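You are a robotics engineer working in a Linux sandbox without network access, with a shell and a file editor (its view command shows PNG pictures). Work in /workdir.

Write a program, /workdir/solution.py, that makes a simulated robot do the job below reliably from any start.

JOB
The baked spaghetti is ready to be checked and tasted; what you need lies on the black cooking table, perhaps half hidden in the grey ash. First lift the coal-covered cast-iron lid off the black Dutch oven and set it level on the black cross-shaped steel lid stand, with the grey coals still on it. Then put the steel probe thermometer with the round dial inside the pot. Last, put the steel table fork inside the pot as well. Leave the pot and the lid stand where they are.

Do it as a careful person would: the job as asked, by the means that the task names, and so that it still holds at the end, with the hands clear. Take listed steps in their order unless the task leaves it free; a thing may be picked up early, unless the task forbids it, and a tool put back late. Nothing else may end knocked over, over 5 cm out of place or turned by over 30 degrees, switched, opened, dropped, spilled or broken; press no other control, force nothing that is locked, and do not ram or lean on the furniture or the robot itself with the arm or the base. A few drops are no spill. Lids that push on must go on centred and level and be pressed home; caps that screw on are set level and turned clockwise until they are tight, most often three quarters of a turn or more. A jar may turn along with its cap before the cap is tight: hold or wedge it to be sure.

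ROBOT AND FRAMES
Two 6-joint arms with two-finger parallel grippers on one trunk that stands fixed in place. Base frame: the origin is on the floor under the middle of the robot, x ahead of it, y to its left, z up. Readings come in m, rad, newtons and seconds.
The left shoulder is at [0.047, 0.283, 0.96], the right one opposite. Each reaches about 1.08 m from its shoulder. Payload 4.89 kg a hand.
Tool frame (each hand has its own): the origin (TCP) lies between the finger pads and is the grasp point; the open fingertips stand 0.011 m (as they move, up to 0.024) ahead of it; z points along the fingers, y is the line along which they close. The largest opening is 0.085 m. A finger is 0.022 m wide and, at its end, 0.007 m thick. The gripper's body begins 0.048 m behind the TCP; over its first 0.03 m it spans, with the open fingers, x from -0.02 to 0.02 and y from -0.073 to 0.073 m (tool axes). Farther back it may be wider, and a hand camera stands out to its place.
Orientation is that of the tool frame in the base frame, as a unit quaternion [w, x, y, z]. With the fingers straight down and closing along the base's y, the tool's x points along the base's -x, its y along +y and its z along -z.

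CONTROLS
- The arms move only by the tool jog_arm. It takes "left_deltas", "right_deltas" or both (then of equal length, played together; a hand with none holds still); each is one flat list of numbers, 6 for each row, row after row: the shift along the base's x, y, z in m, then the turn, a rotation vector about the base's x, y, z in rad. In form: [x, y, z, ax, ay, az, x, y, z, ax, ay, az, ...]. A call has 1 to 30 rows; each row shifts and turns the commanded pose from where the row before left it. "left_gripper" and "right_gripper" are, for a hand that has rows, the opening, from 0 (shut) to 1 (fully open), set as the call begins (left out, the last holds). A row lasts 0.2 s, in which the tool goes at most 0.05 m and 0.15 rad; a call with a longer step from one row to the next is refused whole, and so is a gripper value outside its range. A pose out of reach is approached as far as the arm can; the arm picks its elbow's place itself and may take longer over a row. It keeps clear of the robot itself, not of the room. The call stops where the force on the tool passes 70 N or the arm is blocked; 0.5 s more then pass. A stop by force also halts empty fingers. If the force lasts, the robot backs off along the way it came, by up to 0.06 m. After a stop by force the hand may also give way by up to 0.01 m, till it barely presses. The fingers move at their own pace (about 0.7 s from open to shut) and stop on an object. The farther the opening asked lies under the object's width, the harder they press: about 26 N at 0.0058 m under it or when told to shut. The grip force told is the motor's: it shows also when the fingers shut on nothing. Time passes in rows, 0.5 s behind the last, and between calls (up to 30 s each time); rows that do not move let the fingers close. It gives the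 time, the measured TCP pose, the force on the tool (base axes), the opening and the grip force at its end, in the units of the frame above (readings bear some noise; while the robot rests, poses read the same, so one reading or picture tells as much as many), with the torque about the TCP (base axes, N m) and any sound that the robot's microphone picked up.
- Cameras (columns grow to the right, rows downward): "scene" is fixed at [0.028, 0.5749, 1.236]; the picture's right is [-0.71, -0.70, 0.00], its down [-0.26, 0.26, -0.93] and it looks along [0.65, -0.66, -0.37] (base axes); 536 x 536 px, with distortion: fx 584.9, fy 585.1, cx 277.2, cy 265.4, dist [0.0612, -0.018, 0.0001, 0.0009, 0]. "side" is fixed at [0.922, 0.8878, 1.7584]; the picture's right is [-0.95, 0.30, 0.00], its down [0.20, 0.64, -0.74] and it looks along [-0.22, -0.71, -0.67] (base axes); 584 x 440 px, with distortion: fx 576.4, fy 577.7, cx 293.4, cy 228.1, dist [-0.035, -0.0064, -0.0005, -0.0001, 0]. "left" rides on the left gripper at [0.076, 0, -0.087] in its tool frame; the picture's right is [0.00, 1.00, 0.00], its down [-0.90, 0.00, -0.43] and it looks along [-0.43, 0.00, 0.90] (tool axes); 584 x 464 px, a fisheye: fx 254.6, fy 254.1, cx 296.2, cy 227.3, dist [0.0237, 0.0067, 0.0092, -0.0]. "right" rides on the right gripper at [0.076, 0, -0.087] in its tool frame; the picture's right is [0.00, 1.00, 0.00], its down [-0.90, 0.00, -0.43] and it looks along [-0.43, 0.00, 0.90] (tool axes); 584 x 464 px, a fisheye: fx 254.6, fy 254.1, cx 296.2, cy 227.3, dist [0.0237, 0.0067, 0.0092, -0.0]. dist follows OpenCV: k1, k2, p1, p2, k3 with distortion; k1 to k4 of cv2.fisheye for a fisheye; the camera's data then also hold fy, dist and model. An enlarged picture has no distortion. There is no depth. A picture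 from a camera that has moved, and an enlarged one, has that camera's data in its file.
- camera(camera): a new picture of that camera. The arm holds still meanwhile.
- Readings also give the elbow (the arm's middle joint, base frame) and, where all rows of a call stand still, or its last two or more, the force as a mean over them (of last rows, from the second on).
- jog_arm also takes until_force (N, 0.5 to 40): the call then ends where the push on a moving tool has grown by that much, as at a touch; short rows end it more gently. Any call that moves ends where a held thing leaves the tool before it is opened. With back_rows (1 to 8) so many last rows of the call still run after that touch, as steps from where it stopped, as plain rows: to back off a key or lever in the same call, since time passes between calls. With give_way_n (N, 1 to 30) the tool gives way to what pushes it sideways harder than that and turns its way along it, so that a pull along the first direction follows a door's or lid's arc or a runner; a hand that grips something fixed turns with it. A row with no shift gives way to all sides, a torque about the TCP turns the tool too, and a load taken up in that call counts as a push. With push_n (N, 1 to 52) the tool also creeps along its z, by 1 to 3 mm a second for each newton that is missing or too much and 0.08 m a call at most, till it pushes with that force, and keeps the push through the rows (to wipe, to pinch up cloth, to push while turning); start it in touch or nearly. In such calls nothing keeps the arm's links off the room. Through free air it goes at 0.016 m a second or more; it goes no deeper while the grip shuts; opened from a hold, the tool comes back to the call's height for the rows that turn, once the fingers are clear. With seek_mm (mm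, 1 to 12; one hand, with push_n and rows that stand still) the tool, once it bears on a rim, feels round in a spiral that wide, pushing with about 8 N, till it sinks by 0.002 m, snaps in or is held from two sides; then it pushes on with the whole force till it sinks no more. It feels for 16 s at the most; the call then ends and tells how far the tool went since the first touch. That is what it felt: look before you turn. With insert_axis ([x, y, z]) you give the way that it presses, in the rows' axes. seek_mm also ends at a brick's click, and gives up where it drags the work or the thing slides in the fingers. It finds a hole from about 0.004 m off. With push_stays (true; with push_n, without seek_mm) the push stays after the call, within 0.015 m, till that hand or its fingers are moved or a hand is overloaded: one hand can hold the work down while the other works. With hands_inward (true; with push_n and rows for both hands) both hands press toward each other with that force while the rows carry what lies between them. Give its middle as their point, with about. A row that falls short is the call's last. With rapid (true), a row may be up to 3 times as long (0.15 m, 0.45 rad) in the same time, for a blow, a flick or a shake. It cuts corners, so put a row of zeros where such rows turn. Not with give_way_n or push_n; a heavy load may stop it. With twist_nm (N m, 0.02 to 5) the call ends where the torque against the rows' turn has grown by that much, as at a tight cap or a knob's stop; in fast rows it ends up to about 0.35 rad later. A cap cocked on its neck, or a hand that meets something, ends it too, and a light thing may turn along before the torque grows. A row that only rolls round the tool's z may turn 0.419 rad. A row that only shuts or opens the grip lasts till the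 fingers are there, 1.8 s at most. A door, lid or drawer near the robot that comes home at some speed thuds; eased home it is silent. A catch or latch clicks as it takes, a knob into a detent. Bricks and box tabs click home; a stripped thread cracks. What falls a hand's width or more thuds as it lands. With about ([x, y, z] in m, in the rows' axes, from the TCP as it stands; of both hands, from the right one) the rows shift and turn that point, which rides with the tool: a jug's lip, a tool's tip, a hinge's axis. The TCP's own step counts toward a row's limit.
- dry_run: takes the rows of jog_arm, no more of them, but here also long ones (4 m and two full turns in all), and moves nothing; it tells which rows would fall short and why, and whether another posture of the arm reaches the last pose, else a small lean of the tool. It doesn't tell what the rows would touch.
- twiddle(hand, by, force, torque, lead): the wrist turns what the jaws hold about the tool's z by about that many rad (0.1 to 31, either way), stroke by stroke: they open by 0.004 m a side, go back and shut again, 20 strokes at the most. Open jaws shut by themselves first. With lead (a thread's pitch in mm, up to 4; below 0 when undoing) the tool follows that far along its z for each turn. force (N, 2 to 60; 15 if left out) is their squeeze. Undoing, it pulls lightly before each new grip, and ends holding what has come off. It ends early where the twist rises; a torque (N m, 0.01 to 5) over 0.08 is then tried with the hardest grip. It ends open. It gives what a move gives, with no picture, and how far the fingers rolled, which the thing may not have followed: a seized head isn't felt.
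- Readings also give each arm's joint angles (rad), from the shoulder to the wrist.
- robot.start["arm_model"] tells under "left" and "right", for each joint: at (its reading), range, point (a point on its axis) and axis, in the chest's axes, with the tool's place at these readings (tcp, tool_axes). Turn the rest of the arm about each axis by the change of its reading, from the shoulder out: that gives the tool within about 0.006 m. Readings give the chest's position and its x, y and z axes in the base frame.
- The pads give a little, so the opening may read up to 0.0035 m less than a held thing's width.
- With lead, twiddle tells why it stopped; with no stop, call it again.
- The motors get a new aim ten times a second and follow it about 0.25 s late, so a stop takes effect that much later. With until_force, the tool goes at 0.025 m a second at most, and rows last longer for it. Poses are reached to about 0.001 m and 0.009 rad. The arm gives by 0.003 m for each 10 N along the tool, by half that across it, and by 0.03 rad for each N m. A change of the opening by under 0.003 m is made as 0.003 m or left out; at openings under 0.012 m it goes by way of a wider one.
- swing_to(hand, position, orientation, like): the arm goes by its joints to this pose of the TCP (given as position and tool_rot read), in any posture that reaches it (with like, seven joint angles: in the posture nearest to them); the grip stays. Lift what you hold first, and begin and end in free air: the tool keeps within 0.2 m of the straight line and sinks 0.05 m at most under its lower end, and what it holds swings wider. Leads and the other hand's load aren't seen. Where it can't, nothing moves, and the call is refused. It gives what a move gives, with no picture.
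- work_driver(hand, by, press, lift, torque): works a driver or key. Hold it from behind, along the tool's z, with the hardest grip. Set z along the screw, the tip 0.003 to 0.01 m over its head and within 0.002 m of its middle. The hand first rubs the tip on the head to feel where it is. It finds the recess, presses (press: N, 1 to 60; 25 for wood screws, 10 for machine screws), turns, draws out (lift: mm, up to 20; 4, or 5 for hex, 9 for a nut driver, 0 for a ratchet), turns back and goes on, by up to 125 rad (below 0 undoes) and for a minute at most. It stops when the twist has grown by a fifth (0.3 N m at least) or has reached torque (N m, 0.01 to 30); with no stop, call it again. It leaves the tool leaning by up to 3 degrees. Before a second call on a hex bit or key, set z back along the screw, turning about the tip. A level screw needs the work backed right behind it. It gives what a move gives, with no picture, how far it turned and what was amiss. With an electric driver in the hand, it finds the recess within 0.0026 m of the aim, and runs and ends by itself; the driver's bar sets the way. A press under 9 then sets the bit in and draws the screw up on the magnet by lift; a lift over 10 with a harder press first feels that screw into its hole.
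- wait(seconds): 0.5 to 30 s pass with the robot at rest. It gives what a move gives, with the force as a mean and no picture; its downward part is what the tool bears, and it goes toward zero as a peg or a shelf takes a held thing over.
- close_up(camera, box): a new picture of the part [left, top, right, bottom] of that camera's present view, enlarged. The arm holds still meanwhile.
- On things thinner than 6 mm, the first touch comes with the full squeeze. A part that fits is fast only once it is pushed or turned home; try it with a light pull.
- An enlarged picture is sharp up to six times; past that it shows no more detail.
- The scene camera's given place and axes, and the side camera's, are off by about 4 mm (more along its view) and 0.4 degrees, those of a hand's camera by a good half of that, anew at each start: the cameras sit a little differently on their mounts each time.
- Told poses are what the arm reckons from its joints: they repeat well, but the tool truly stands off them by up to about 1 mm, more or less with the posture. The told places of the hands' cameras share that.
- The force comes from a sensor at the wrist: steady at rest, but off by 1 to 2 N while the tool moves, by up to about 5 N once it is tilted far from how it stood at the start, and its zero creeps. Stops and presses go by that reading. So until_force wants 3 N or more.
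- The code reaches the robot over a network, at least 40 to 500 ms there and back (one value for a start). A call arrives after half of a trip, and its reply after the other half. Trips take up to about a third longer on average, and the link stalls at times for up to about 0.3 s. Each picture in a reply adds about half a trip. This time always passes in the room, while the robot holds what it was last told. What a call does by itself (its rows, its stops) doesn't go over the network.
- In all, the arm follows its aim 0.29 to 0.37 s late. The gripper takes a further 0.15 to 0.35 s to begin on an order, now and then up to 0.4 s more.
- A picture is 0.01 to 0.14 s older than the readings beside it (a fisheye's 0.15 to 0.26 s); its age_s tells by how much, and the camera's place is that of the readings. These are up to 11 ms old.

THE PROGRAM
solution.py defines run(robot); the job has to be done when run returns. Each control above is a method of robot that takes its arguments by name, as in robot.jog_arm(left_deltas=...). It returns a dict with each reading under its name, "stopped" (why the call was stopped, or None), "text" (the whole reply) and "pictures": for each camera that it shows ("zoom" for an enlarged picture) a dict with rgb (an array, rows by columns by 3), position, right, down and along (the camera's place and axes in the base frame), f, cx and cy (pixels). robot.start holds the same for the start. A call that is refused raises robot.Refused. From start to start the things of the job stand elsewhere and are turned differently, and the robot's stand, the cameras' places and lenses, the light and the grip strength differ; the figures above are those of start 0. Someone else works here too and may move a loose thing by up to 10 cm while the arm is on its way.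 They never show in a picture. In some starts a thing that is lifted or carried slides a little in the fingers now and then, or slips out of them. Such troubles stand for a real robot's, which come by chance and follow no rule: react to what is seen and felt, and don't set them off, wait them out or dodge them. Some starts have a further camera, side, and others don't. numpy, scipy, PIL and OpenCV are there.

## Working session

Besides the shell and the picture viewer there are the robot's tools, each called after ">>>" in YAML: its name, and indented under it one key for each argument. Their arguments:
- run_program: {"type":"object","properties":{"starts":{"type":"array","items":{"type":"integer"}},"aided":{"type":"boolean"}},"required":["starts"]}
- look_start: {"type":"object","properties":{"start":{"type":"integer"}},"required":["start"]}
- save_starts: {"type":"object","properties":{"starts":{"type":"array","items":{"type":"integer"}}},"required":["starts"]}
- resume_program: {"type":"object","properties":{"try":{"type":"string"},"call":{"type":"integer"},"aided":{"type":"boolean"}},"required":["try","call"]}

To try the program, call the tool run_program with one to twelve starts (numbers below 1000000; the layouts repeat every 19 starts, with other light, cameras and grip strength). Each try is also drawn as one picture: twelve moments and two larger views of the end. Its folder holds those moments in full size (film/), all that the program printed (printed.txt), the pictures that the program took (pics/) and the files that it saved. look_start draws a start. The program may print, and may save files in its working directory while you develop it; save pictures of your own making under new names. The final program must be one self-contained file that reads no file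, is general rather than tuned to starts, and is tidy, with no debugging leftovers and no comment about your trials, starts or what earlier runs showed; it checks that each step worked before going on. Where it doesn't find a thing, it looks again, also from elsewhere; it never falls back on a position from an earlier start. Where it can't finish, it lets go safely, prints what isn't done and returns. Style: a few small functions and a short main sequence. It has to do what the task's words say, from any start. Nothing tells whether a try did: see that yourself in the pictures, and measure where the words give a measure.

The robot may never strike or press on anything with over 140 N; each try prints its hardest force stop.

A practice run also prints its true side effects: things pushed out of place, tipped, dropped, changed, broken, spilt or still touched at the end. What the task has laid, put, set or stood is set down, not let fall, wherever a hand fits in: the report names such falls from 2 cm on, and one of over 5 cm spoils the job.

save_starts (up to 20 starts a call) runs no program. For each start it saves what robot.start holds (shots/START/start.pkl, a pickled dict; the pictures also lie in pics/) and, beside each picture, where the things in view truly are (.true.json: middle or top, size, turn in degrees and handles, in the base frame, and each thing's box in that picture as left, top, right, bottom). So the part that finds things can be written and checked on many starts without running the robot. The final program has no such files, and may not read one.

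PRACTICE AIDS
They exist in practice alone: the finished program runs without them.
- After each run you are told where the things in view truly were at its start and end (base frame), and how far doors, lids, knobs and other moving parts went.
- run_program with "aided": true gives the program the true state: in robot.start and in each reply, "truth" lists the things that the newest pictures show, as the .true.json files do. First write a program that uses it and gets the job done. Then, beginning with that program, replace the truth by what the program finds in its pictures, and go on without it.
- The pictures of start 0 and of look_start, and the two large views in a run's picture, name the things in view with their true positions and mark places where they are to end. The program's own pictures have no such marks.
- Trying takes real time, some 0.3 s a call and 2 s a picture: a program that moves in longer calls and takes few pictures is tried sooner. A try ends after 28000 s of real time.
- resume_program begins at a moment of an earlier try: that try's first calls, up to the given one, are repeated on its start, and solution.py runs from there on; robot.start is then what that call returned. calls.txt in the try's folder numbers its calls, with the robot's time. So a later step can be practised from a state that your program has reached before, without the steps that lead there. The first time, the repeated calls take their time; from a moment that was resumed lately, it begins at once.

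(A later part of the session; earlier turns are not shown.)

>>> run_program:
  starts: [123,124,125,126,127,128,129,130]
  aided: true

```text
start 123: the program crashed; ended at 180 s after 85 calls; force stops 0; side effects: probe thermometer was let fall 3 cm into its place; picture: runs/036_start123/film.png
truly, at the start (base frame, m): dutch oven lid middle [0.933, -0.405, 0.863], turned -89.0 degrees; lid stand top top [0.92, 0.06, 0.737], turned -135.0 degrees; probe thermometer middle [0.72, -0.171, 0.714], turned -90.0 degrees; dutch oven middle [0.933, -0.405, 0.777], turned -89.0 degrees; fork middle [0.76, 0.105, 0.71], turned 0.0 degrees; ashed coal middle [0.808, -0.381, 0.858], turned 61.0 degrees; ashed coal middle [0.842, -0.422, 0.859], turned -48.0 degrees; ashed coal middle [0.834, -0.329, 0.856], turned -109.0 degrees; ashed coal middle [0.832, -0.477, 0.86], turned -14.0 degrees; ashed coal middle [0.874, -0.376, 0.86], turned 157.0 degrees; ashed coal middle [0.867, -0.289, 0.862], turned 2.0 degrees; ashed coal middle [0.892, -0.443, 0.858], turned -2.0 degrees; ashed coal middle [0.866, -0.519, 0.858], turned -114.0 degrees; ashed coal middle [0.925, -0.328, 0.86], turned 106.0 degrees; ashed coal middle [0.917, -0.277, 0.857], turned -61.0 degrees; ashed coal middle [0.931, -0.476, 0.861], turned 14.0 degrees
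truly, at the end (base frame, m): dutch oven lid middle [0.908, 0.062, 0.761], turned -59.0 degrees; lid stand top top [0.92, 0.06, 0.737], turned -135.0 degrees; probe thermometer middle [0.804, -0.187, 0.714], turned -111.0 degrees; dutch oven middle [0.933, -0.405, 0.777], turned -89.0 degrees; fork middle [0.76, 0.105, 0.71], turned 0.0 degrees; ashed coal middle [0.856, -0.051, 0.758], turned 17.0 degrees; ashed coal middle [0.837, 0.002, 0.757], turned -18.0 degrees; ashed coal middle [0.906, -0.07, 0.756], turned -85.0 degrees; ashed coal middle [0.787, 0.02, 0.756], turned 90.0 degrees; ashed coal middle [0.89, 0.008, 0.756], turned 28.0 degrees; ashed coal middle [0.832, 0.054, 0.758], turned -154.0 degrees; ashed coal middle [0.959, -0.055, 0.754], turned 60.0 degrees; ashed coal middle [0.784, 0.079, 0.754], turned -79.0 degrees; ashed coal middle [0.941, -0.001, 0.759], turned 45.0 degrees; lid stand middle [0.92, 0.06, 0.719], turned -90.0 degrees; baked spaghetti serving middle [0.936, -0.293, 0.769]
truly, parts that move: thermometer needle turns from -83 (shut) to 186 (open) degrees: -0.6 at the start, -0.6 to -0.6 on the way, -0.6 at the end; wire bail turns from 0 (shut) to 90 (open) degrees: -0 at the start, -0 to -0 on the way, -0 at the end
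Done: lid on its stand
Traceback (most recent call last):
  File "solution.py", line 980, in run
    try: _run(Spy(robot))
         ~~~~^^^^^^^^^^^^
  File "solution.py", line 904, in run
    persist(step, room, thing)
    ~~~~~~~^^^^^^^^^^^^^^^^^^^
  File "solution.py", line 881, in persist
    return step(room, thing)
  File "solution.py", line 870, in put_in_pot
    carry(arm, thing, just_off, slid, way[2], level_with(down, way[2]))
    ~~~~~^^^^^^^^^^^^^^^^^^^^^^^^^^^^^^^^^^^^^^^^^^^^^^^^^^^^^^^^^^^^^^
  File "solution.py", line 995, in carry
    r = arm.robot.camera(camera='scene'); t = TRUTH[NAMES[thing.name]]
  File "solution.py", line 941, in call
    note('%5.1f' % reply['time_s'], name[:5], side[0], np.array(reply[side + '_position']), 'f', np.array(reply[side + '_force']).round(1), 'g', reply[side + '_finger_gap'], (reply['stopped'] or '')[20:90])
                   ~~~~~^^^^^^^^^^
KeyError: 'time_s'

start 124: the program crashed; ended at 179 s after 83 calls; force stops 0; side effects: none; picture: runs/036_start124/film.png
truly, at the start (base frame, m): dutch oven lid middle [0.939, -0.088, 0.868], turned -90.0 degrees; lid stand top top [0.92, 0.26, 0.737], turned -135.0 degrees; probe thermometer middle [0.72, 0.029, 0.714], turned -90.0 degrees; dutch oven middle [0.937, -0.087, 0.777], turned -90.0 degrees; fork middle [0.761, 0.305, 0.71], turned 0.0 degrees; ashed coal middle [0.837, -0.159, 0.862], turned -14.0 degrees; ashed coal middle [0.807, -0.059, 0.859], turned 61.0 degrees; ashed coal middle [0.848, -0.103, 0.861], turned -50.0 degrees; ashed coal middle [0.87, -0.201, 0.861], turned -115.0 degrees; ashed coal middle [0.897, -0.125, 0.862], turned -3.0 degrees; ashed coal middle [0.84, -0.01, 0.858], turned -110.0 degrees; ashed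 coal middle [0.88, -0.058, 0.863], turned 155.0 degrees
truly, at the end (base frame, m): dutch oven lid middle [0.91, 0.26, 0.761], turned -90.0 degrees; lid stand top top [0.92, 0.26, 0.737], turned -135.0 degrees; probe thermometer middle [0.754, 0.039, 0.714], turned -99.0 degrees; dutch oven middle [0.937, -0.087, 0.777], turned -90.0 degrees; fork middle [0.761, 0.305, 0.71], turned 0.0 degrees; ashed coal middle [0.806, 0.191, 0.758], turned -14.0 degrees; ashed coal middle [0.839, 0.148, 0.756], turned -116.0 degrees; cheesy meatball middle [0.849, 0.011, 0.792]; ashed coal middle [0.893, 0.133, 0.754], turned 28.0 degrees; ashed coal middle [0.818, 0.246, 0.757], turned -48.0 degrees; cheesy meatball middle [0.88, 0.025, 0.801]; baked spaghetti serving middle [0.849, -0.024, 0.765]; ashed coal middle [0.867, 0.224, 0.756], turned -4.0 degrees; baked spaghetti serving middle [0.891, 0.018, 0.768]; ashed coal middle [0.905, 0.19, 0.759], turned 11.0 degrees; ashed coal middle [0.778, 0.291, 0.756], turned 60.0 degrees
truly, parts that move: thermometer needle turns from -83 (shut) to 186 (open) degrees: -0.6 at the start, -0.6 to -0.6 on the way, -0.6 at the end; wire bail turns from 0 (shut) to 90 (open) degrees: -0 at the start, -0 to -0 on the way, -0 at the end
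Done: lid on its stand
Traceback (most recent call last):
  File "solution.py", line 980, in run
    try: _run(Spy(robot))
         ~~~~^^^^^^^^^^^^
  File "solution.py", line 904, in run
    persist(step, room, thing)
    ~~~~~~~^^^^^^^^^^^^^^^^^^^
  File "solution.py", line 881, in persist
    return step(room, thing)
  File "solution.py", line 870, in put_in_pot
    carry(arm, thing, just_off, slid, way[2], level_with(down, way[2]))
    ~~~~~^^^^^^^^^^^^^^^^^^^^^^^^^^^^^^^^^^^^^^^^^^^^^^^^^^^^^^^^^^^^^^
  File "solution.py", line 995, in carry
    r = arm.robot.camera(camera='scene'); t = TRUTH[NAMES[thing.name]]
  File "solution.py", line 941, in call
    note('%5.1f' % reply['time_s'], name[:5], side[0], np.array(reply[side + '_position']), 'f', np.array(reply[side + '_force']).round(1), 'g', reply[side + '_finger_gap'], (reply['stopped'] or '')[20:90])
                   ~~~~~^^^^^^^^^^
KeyError: 'time_s'

start 125: the program crashed; ended at 202 s after 86 calls; force stops 0; side effects: thermometer was dropped, not set down; probe thermometer was let fall 9 cm into its place; picture: runs/036_start125/film.png
truly, at the start (base frame, m): dutch oven lid middle [0.756, -0.323, 0.863], turned -3.0 degrees; lid stand top top [0.77, 0.16, 0.737], turned -135.0 degrees; probe thermometer middle [0.57, -0.071, 0.714], turned -90.0 degrees; dutch oven middle [0.755, -0.324, 0.777], turned -3.0 degrees; fork middle [0.61, 0.205, 0.71], turned 0.0 degrees; ashed coal middle [0.638, -0.272, 0.86], turned 102.0 degrees; ashed coal middle [0.627, -0.331, 0.857], turned 26.0 degrees; ashed coal middle [0.635, -0.382, 0.862], turned 89.0 degrees; ashed coal middle [0.678, -0.326, 0.86], turned -168.0 degrees; ashed coal middle [0.672, -0.225, 0.857], turned 69.0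 degrees; ashed coal middle [0.712, -0.285, 0.858], turned -56.0 degrees; ashed coal middle [0.673, -0.418, 0.856], turned -23.0 degrees; ashed coal middle [0.727, -0.236, 0.861], turned -170.0 degrees; ashed coal middle [0.723, -0.38, 0.86], turned -117.0 degrees; ashed coal middle [0.74, -0.191, 0.857], turned 160.0 degrees; ashed coal middle [0.724, -0.447, 0.858], turned 147.0 degrees
truly, at the end (base frame, m): dutch oven lid middle [0.757, 0.166, 0.761], turned 28.0 degrees; lid stand top top [0.77, 0.16, 0.737], turned -135.0 degrees; probe thermometer middle [0.685, -0.076, 0.714], turned -109.0 degrees; dutch oven middle [0.755, -0.324, 0.777], turned -3.0 degrees; fork middle [0.61, 0.205, 0.71], turned 0.0 degrees; ashed coal middle [0.685, 0.055, 0.76], turned 117.0 degrees; ashed coal middle [0.65, 0.094, 0.755], turned 56.0 degrees; ashed coal middle [0.734, 0.043, 0.754], turned 8.0 degrees; ashed coal middle [0.692, 0.124, 0.758], turned -138.0 degrees; ashed coal middle [0.63, 0.151, 0.758], turned 134.0 degrees; ashed coal middle [0.766, 0.085, 0.758], turned -60.0 degrees; ashed coal middle [0.794, 0.04, 0.756], turned -179.0 degrees; ashed coal middle [0.701, 0.177, 0.756], turned -26.0 degrees; ashed coal middle [0.814, 0.092, 0.757], turned 69.0 degrees; baked spaghetti serving middle [0.704, -0.224, 0.769]; ashed coal middle [0.635, 0.208, 0.755], turned 99.0 degrees
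truly, parts that move: wire bail turns from 0 (shut) to 90 (open) degrees: -0 at the start, -0 to -0 on the way, -0 at the end; thermometer needle turns from -83 (shut) to 186 (open) degrees: -0.6 at the start, -0.6 to -0.6 on the way, -0.6 at the end
Done: lid on its stand
Traceback (most recent call last):
  File "solution.py", line 980, in run
    try: _run(Spy(robot))
         ~~~~^^^^^^^^^^^^
  File "solution.py", line 904, in run
    persist(step, room, thing)
    ~~~~~~~^^^^^^^^^^^^^^^^^^^
  File "solution.py", line 881, in persist
    return step(room, thing)
  File "solution.py", line 870, in put_in_pot
    carry(arm, thing, just_off, slid, way[2], level_with(down, way[2]))
    ~~~~~^^^^^^^^^^^^^^^^^^^^^^^^^^^^^^^^^^^^^^^^^^^^^^^^^^^^^^^^^^^^^^
  File "solution.py", line 995, in carry
    r = arm.robot.camera(camera='scene'); t = TRUTH[NAMES[thing.name]]
  File "solution.py", line 941, in call
    note('%5.1f' % reply['time_s'], name[:5], side[0], np.array(reply[side + '_position']), 'f', np.array(reply[side + '_force']).round(1), 'g', reply[side + '_finger_gap'], (reply['stopped'] or '')[20:90])
                   ~~~~~^^^^^^^^^^
KeyError: 'time_s'

start 126: the program crashed; ended at 194 s after 87 calls; force stops 0; side effects: thermometer was dropped, not set down; probe thermometer was let fall 12 cm into its place; picture: runs/036_start126/film.png
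truly, at the start (base frame, m): dutch oven lid middle [0.795, -0.364, 0.863], turned 89.0 degrees; lid stand top top [0.87, 0.16, 0.737], turned -135.0 degrees; probe thermometer middle [0.67, -0.071, 0.714], turned -90.0 degrees; dutch oven middle [0.796, -0.365, 0.777], turned 89.0 degrees; fork middle [0.71, 0.205, 0.71], turned 0.0 degrees; ashed coal middle [0.673, -0.332, 0.857], turned 151.0 degrees; ashed coal middle [0.663, -0.384, 0.857], turned -108.0 degrees; ashed coal middle [0.705, -0.275, 0.86], turned -94.0 degrees; ashed coal middle [0.709, -0.396, 0.861], turned -78.0 degrees; ashed coal middle [0.742, -0.319, 0.861], turned -56.0 degrees; wire bail middle [0.701, -0.361, 0.835], turned to -0.0 degrees (shut 0.0, open 90.0); ashed coal middle [0.758, -0.241, 0.862], turned -14.0 degrees; ashed coal middle [0.699, -0.451, 0.857], turned 160.0 degrees; ashed coal middle [0.758, -0.409, 0.858], turned 35.0 degrees; ashed coal middle [0.799, -0.293, 0.861], turned -168.0 degrees; ashed coal middle [0.813, -0.237, 0.856], turned -152.0 degrees
truly, at the end (base frame, m): dutch oven lid middle [0.861, 0.164, 0.761], turned 119.0 degrees; lid stand top top [0.87, 0.16, 0.737], turned -135.0 degrees; probe thermometer middle [0.733, -0.086, 0.714], turned -90.0 degrees; dutch oven middle [0.796, -0.365, 0.777], turned 89.0 degrees; fork middle [0.71, 0.205, 0.71], turned 0.0 degrees; ashed coal middle [0.758, 0.081, 0.755], turned -77.0 degrees; ashed coal middle [0.823, 0.041, 0.755], turned -169.0 degrees; ashed coal middle [0.803, 0.094, 0.759], turned -47.0 degrees; ashed coal middle [0.74, 0.13, 0.755], turned -179.0 degrees; ashed coal middle [0.88, 0.037, 0.758], turned -134.0 degrees; ashed coal middle [0.853, 0.107, 0.756], turned 66.0 degrees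; ashed coal middle [0.793, 0.177, 0.759], turned -26.0 degrees; ashed coal middle [0.739, 0.196, 0.758], turned -63.0 degrees; ashed coal middle [0.905, 0.1, 0.758], turned -46.0 degrees; ashed coal middle [0.936, 0.059, 0.755], turned 148.0 degrees; lid stand middle [0.87, 0.16, 0.719], turned -90.0 degrees
truly, parts that move: wire bail turns from 0 (shut) to 90 (open) degrees: -0 at the start, -0 to -0 on the way, -0 at the end; thermometer needle turns from -83 (shut) to 186 (open) degrees: -0.6 at the start, -0.6 to -0.6 on the way, -0.6 at the end
Done: lid on its stand
Traceback (most recent call last):
  File "solution.py", line 980, in run
    try: _run(Spy(robot))
         ~~~~^^^^^^^^^^^^
  File "solution.py", line 904, in run
    persist(step, room, thing)
    ~~~~~~~^^^^^^^^^^^^^^^^^^^
  File "solution.py", line 881, in persist
    return step(room, thing)
  File "solution.py", line 870, in put_in_pot
    carry(arm, thing, just_off, slid, way[2], level_with(down, way[2]))
    ~~~~~^^^^^^^^^^^^^^^^^^^^^^^^^^^^^^^^^^^^^^^^^^^^^^^^^^^^^^^^^^^^^^
  File "solution.py", line 995, in carry
    r = arm.robot.camera(camera='scene'); t = TRUTH[NAMES[thing.name]]
  File "solution.py", line 941, in call
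    note('%5.1f' % reply['time_s'], name[:5], side[0], np.array(reply[side + '_position']), 'f', np.array(reply[side + '_force']).round(1), 'g', reply[side + '_finger_gap'], (reply['stopped'] or '')[20:90])
                   ~~~~~^^^^^^^^^^
KeyError: 'time_s'

start 127: the program crashed; ended at 204 s after 88 calls; force stops 0; side effects: thermometer was dropped, not set down; probe thermometer was let fall 16 cm into its place; picture: runs/036_start127/film.png
truly, at the start (base frame, m): dutch oven lid middle [0.658, -0.312, 0.863], turned -88.0 degrees; lid stand top top [0.72, 0.21, 0.737], turned -135.0 degrees; probe thermometer middle [0.52, -0.021, 0.714], turned -90.0 degrees; dutch oven middle [0.657, -0.311, 0.777], turned -88.0 degrees; fork middle [0.56, 0.255, 0.71], turned 0.0 degrees; ashed coal middle [0.618, -0.35, 0.858], turned -1.0 degrees; ashed coal middle [0.599, -0.284, 0.86], turned 158.0 degrees; ashed coal middle [0.567, -0.33, 0.859], turned -47.0 degrees; ashed coal middle [0.657, -0.383, 0.861], turned 15.0 degrees; ashed coal middle [0.557, -0.385, 0.86], turned -13.0 degrees; ashed coal middle [0.532, -0.29, 0.858], turned 62.0 degrees; ashed coal middle [0.593, -0.427, 0.858], turned -113.0 degrees; ashed coal middle [0.713, -0.355, 0.861], turned 127.0 degrees; ashed coal middle [0.649, -0.235, 0.86], turned 107.0 degrees; ashed coal middle [0.692, -0.266, 0.858], turned -142.0 degrees; ashed coal middle [0.557, -0.238, 0.856], turned -108.0 degrees
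truly, at the end (base frame, m): dutch oven lid middle [0.704, 0.215, 0.761], turned -148.0 degrees; lid stand top top [0.72, 0.21, 0.737], turned -135.0 degrees; probe thermometer middle [0.704, -0.05, 0.714], turned -105.0 degrees; dutch oven middle [0.657, -0.311, 0.777], turned -88.0 degrees; fork middle [0.56, 0.255, 0.71], turned 0.0 degrees; ashed coal middle [0.621, 0.118, 0.76], turned 108.0 degrees; ashed coal middle [0.678, 0.092, 0.758], turned 29.0 degrees; ashed coal middle [0.588, 0.161, 0.754], turned -29.0 degrees; ashed coal middle [0.643, 0.18, 0.759], turned -45.0 degrees; ashed coal middle [0.694, 0.146, 0.759], turned 66.0 degrees; ashed coal middle [0.743, 0.095, 0.755], turned -86.0 degrees; ashed coal middle [0.572, 0.214, 0.756], turned -174.0 degrees; cheesy meatball middle [0.659, -0.176, 0.799]; cheesy meatball middle [0.596, -0.202, 0.801]; ashed coal middle [0.65, 0.232, 0.756], turned -61.0 degrees; ashed coal middle [0.792, 0.116, 0.755], turned 15.0 degrees
truly, parts that move: thermometer needle turns from -83 (shut) to 186 (open) degrees: -0.6 at the start, -0.6 to -0.6 on the way, -0.6 at the end; wire bail turns from 0 (shut) to 90 (open) degrees: -0 at the start, -0 to -0 on the way, -0 at the end
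Done: lid on its stand
Traceback (most recent call last):
  File "solution.py", line 980, in run
    try: _run(Spy(robot))
         ~~~~^^^^^^^^^^^^
  File "solution.py", line 904, in run
    persist(step, room, thing)
    ~~~~~~~^^^^^^^^^^^^^^^^^^^
  File "solution.py", line 881, in persist
    return step(room, thing)
  File "solution.py", line 870, in put_in_pot
    carry(arm, thing, just_off, slid, way[2], level_with(down, way[2]))
    ~~~~~^^^^^^^^^^^^^^^^^^^^^^^^^^^^^^^^^^^^^^^^^^^^^^^^^^^^^^^^^^^^^^
  File "solution.py", line 995, in carry
    r = arm.robot.camera(camera='scene'); t = TRUTH[NAMES[thing.name]]
  File "solution.py", line 941, in call
    note('%5.1f' % reply['time_s'], name[:5], side[0], np.array(reply[side + '_position']), 'f', np.array(reply[side + '_force']).round(1), 'g', reply[side + '_finger_gap'], (reply['stopped'] or '')[20:90])
                   ~~~~~^^^^^^^^^^
KeyError: 'time_s'

start 128: the program crashed; ended at 183 s after 87 calls; force stops 0; side effects: probe thermometer was let fall 3 cm into its place; picture: runs/036_start128/film.png
truly, at the start (base frame, m): dutch oven lid middle [0.778, -0.246, 0.863], turned 90.0 degrees; lid stand top top [0.77, 0.16, 0.737], turned -135.0 degrees; probe thermometer middle [0.57, -0.071, 0.714], turned -90.0 degrees; dutch oven middle [0.78, -0.247, 0.777], turned 90.0 degrees; fork middle [0.61, 0.205, 0.71], turned 0.0 degrees; ashed coal middle [0.648, -0.269, 0.857], turned -107.0 degrees; ashed coal middle [0.656, -0.217, 0.857], turned 152.0 degrees; ashed coal middle [0.693, -0.279, 0.861], turned -77.0 degrees; ashed coal middle [0.685, -0.335, 0.857], turned 161.0 degrees; ashed coal middle [0.687, -0.159, 0.86], turned -93.0 degrees; ashed coal middle [0.725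, -0.202, 0.861], turned -55.0 degrees; wire bail middle [0.685, -0.245, 0.835], turned to -0.0 degrees (shut 0.0, open 90.0); ashed coal middle [0.743, -0.292, 0.858], turned 36.0 degrees; ashed coal middle [0.734, -0.367, 0.86], turned -165.0 degrees; ashed coal middle [0.739, -0.124, 0.862], turned -13.0 degrees; ashed coal middle [0.786, -0.323, 0.86], turned -75.0 degrees
truly, at the end (base frame, m): dutch oven lid middle [0.757, 0.165, 0.761], turned -155.0 degrees; lid stand top top [0.77, 0.16, 0.737], turned -135.0 degrees; probe thermometer middle [0.626, -0.074, 0.714], turned -102.0 degrees; dutch oven middle [0.78, -0.247, 0.777], turned 90.0 degrees; fork middle [0.61, 0.205, 0.71], turned 0.0 degrees; ashed coal middle [0.664, 0.078, 0.76], turned 102.0 degrees; ashed coal middle [0.717, 0.046, 0.758], turned 22.0 degrees; ashed coal middle [0.635, 0.125, 0.754], turned -36.0 degrees; ashed coal middle [0.692, 0.137, 0.759], turned -50.0 degrees; ashed coal middle [0.739, 0.098, 0.759], turned 59.0 degrees; ashed coal middle [0.782, 0.041, 0.755], turned -93.0 degrees; ashed coal middle [0.626, 0.18, 0.756], turned -180.0 degrees; ashed coal middle [0.705, 0.188, 0.756], turned -68.0 degrees; ashed coal middle [0.833, 0.056, 0.755], turned 8.0 degrees; ashed coal middle [0.65, 0.23, 0.758], turned -78.0 degrees; lid stand middle [0.77, 0.16, 0.719], turned -90.0 degrees
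truly, parts that move: wire bail turns from 0 (shut) to 90 (open) degrees: -0 at the start, -0 to -0 on the way, -0 at the end; thermometer needle turns from -83 (shut) to 186 (open) degrees: -0.6 at the start, -0.6 to -0.6 on the way, -0.6 at the end
Done: lid on its stand
Traceback (most recent call last):
  File "solution.py", line 980, in run
    try: _run(Spy(robot))
         ~~~~^^^^^^^^^^^^
  File "solution.py", line 904, in run
    persist(step, room, thing)
    ~~~~~~~^^^^^^^^^^^^^^^^^^^
  File "solution.py", line 881, in persist
    return step(room, thing)
  File "solution.py", line 870, in put_in_pot
    carry(arm, thing, just_off, slid, way[2], level_with(down, way[2]))
    ~~~~~^^^^^^^^^^^^^^^^^^^^^^^^^^^^^^^^^^^^^^^^^^^^^^^^^^^^^^^^^^^^^^
  File "solution.py", line 995, in carry
    r = arm.robot.camera(camera='scene'); t = TRUTH[NAMES[thing.name]]
  File "solution.py", line 941, in call
    note('%5.1f' % reply['time_s'], name[:5], side[0], np.array(reply[side + '_position']), 'f', np.array(reply[side + '_force']).round(1), 'g', reply[side + '_finger_gap'], (reply['stopped'] or '')[20:90])
                   ~~~~~^^^^^^^^^^
KeyError: 'time_s'

start 129: the program crashed; ended at 183 s after 86 calls; force stops 0; side effects: none; picture: runs/036_start129/film.png
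truly, at the start (base frame, m): dutch oven lid middle [0.663, -0.401, 0.863], turned -167.0 degrees; lid stand top top [0.72, 0.11, 0.737], turned -135.0 degrees; probe thermometer middle [0.52, -0.121, 0.714], turned -90.0 degrees; dutch oven middle [0.663, -0.399, 0.777], turned -167.0 degrees; fork middle [0.56, 0.155, 0.71], turned 0.0 degrees; ashed coal middle [0.631, -0.463, 0.861], turned 47.0 degrees; ashed coal middle [0.713, -0.476, 0.861], turned 25.0 degrees; ashed coal middle [0.714, -0.425, 0.858], turned 139.0 degrees; ashed coal middle [0.66, -0.527, 0.857], turned -105.0 degrees; ashed coal middle [0.593, -0.413, 0.861], turned -64.0 degrees; ashed coal middle [0.597, -0.509, 0.86], turned 10.0 degrees; ashed coal middle [0.713, -0.524, 0.857], turned -4.0 degrees; ashed coal middle [0.736, -0.377, 0.86], turned 28.0 degrees; ashed coal middle [0.617, -0.368, 0.858], turned -80.0 degrees; ashed coal middle [0.769, -0.473, 0.857], turned -96.0 degrees; ashed coal middle [0.679, -0.337, 0.86], turned 79.0 degrees
truly, at the end (base frame, m): dutch oven lid middle [0.706, 0.116, 0.761], turned -152.0 degrees; lid stand top top [0.72, 0.11, 0.737], turned -135.0 degrees; probe thermometer middle [0.581, -0.141, 0.714], turned -90.0 degrees; dutch oven middle [0.663, -0.399, 0.777], turned -167.0 degrees; fork middle [0.56, 0.155, 0.71], turned 0.0 degrees; thermometer needle middle [0.587, -0.076, 0.731], turned to -0.6 degrees (shut -83.0, open 186.0); ashed coal middle [0.616, 0.025, 0.76], turned 104.0 degrees; ashed coal middle [0.671, -0.005, 0.758], turned 25.0 degrees; ashed coal middle [0.586, 0.072, 0.754], turned -33.0 degrees; ashed coal middle [0.691, 0.048, 0.759], turned 62.0 degrees; ashed coal middle [0.642, 0.086, 0.759], turned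 -49.0 degrees; ashed coal middle [0.736, -0.006, 0.755], turned -91.0 degrees; ashed coal middle [0.574, 0.125, 0.756], turned -177.0 degrees; ashed coal middle [0.654, 0.137, 0.756], turned -65.0 degrees; ashed coal middle [0.786, 0.01, 0.755], turned 11.0 degrees; ashed coal middle [0.775, 0.056, 0.759], turned 41.0 degrees
truly, parts that move: thermometer needle turns from -83 (shut) to 186 (open) degrees: -0.6 at the start, -0.6 to -0.6 on the way, -0.6 at the end; wire bail turns from 0 (shut) to 90 (open) degrees: -0 at the start, -0 to -0 on the way, -0 at the end
Done: lid on its stand
Traceback (most recent call last):
  File "solution.py", line 980, in run
    try: _run(Spy(robot))
         ~~~~^^^^^^^^^^^^
  File "solution.py", line 904, in run
    persist(step, room, thing)
    ~~~~~~~^^^^^^^^^^^^^^^^^^^
  File "solution.py", line 881, in persist
    return step(room, thing)
  File "solution.py", line 870, in put_in_pot
    carry(arm, thing, just_off, slid, way[2], level_with(down, way[2]))
    ~~~~~^^^^^^^^^^^^^^^^^^^^^^^^^^^^^^^^^^^^^^^^^^^^^^^^^^^^^^^^^^^^^^
  File "solution.py", line 995, in carry
    r = arm.robot.camera(camera='scene'); t = TRUTH[NAMES[thing.name]]
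  File "solution.py", line 941, in call
    note('%5.1f' % reply['time_s'], name[:5], side[0], np.array(reply[side + '_position']), 'f', np.array(reply[side + '_force']).round(1), 'g', reply[side + '_finger_gap'], (reply['stopped'] or '')[20:90])
                   ~~~~~^^^^^^^^^^
KeyError: 'time_s'

start 130: the program crashed; ended at 192 s after 86 calls; force stops 0; side effects: thermometer was dropped, not set down; probe thermometer was let fall 16 cm into its place; picture: runs/036_start130/film.png
truly, at the start (base frame, m): dutch oven lid middle [0.793, -0.401, 0.863], turned 175.0 degrees; lid stand top top [0.82, 0.11, 0.737], turned -135.0 degrees; probe thermometer middle [0.62, -0.121, 0.714], turned -90.0 degrees; dutch oven middle [0.794, -0.399, 0.777], turned 175.0 degrees; fork middle [0.66, 0.155, 0.71], turned 0.0 degrees; ashed coal middle [0.687, -0.322, 0.858], turned 150.0 degrees; ashed coal middle [0.668, -0.374, 0.856], turned -66.0 degrees; ashed coal middle [0.733, -0.291, 0.86], turned -110.0 degrees; ashed coal middle [0.668, -0.429, 0.862], turned 72.0 degrees; ashed coal middle [0.723, -0.391, 0.861], turned -81.0 degrees; ashed coal middle [0.76, -0.355, 0.858], turned -97.0 degrees; ashed coal middle [0.785, -0.308, 0.859], turned -144.0 degrees; ashed coal middle [0.698, -0.483, 0.86], turned -8.0 degrees; ashed coal middle [0.744, -0.45, 0.861], turned 30.0 degrees
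truly, at the end (base frame, m): dutch oven lid middle [0.811, 0.111, 0.761], turned -131.0 degrees; lid stand top top [0.82, 0.11, 0.737], turned -135.0 degrees; probe thermometer middle [0.691, -0.148, 0.714], turned -105.0 degrees; dutch oven middle [0.794, -0.399, 0.777], turned 175.0 degrees; fork middle [0.66, 0.155, 0.71], turned 0.0 degrees; ashed coal middle [0.76, -0.007, 0.76], turned 127.0 degrees; ashed coal middle [0.715, 0.025, 0.754], turned -12.0 degrees; ashed coal middle [0.684, 0.071, 0.756], turned -155.0 degrees; ashed coal middle [0.762, 0.059, 0.759], turned -29.0 degrees; ashed coal middle [0.822, -0.014, 0.758], turned 45.0 degrees; ashed coal middle [0.821, 0.042, 0.759], turned 83.0 degrees; ashed coal middle [0.687, 0.127, 0.758], turned -55.0 degrees; ashed coal middle [0.754, 0.111, 0.756], turned -44.0 degrees; cheesy meatball middle [0.792, -0.27, 0.786]; ashed coal middle [0.883, 0.008, 0.755], turned -69.0 degrees; ashed coal middle [0.731, 0.16, 0.757], turned -89.0 degrees
truly, parts that move: thermometer needle turns from -83 (shut) to 186 (open) degrees: -0.6 at the start, -0.6 to -0.6 on the way, -0.6 at the end; wire bail turns from 0 (shut) to 90 (open) degrees: -0 at the start, -0 to -0 on the way, -0 at the end
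Done: lid on its stand
Traceback (most recent call last):
  File "solution.py", line 980, in run
    try: _run(Spy(robot))
         ~~~~^^^^^^^^^^^^
  File "solution.py", line 904, in run
    persist(step, room, thing)
    ~~~~~~~^^^^^^^^^^^^^^^^^^^
  File "solution.py", line 881, in persist
    return step(room, thing)
  File "solution.py", line 870, in put_in_pot
    carry(arm, thing, just_off, slid, way[2], level_with(down, way[2]))
    ~~~~~^^^^^^^^^^^^^^^^^^^^^^^^^^^^^^^^^^^^^^^^^^^^^^^^^^^^^^^^^^^^^^
  File "solution.py", line 995, in carry
    r = arm.robot.camera(camera='scene'); t = TRUTH[NAMES[thing.name]]
  File "solution.py", line 941, in call
    note('%5.1f' % reply['time_s'], name[:5], side[0], np.array(reply[side + '_position']), 'f', np.array(reply[side + '_force']).round(1), 'g', reply[side + '_finger_gap'], (reply['stopped'] or '')[20:90])
                   ~~~~~^^^^^^^^^^
KeyError: 'time_s'
```

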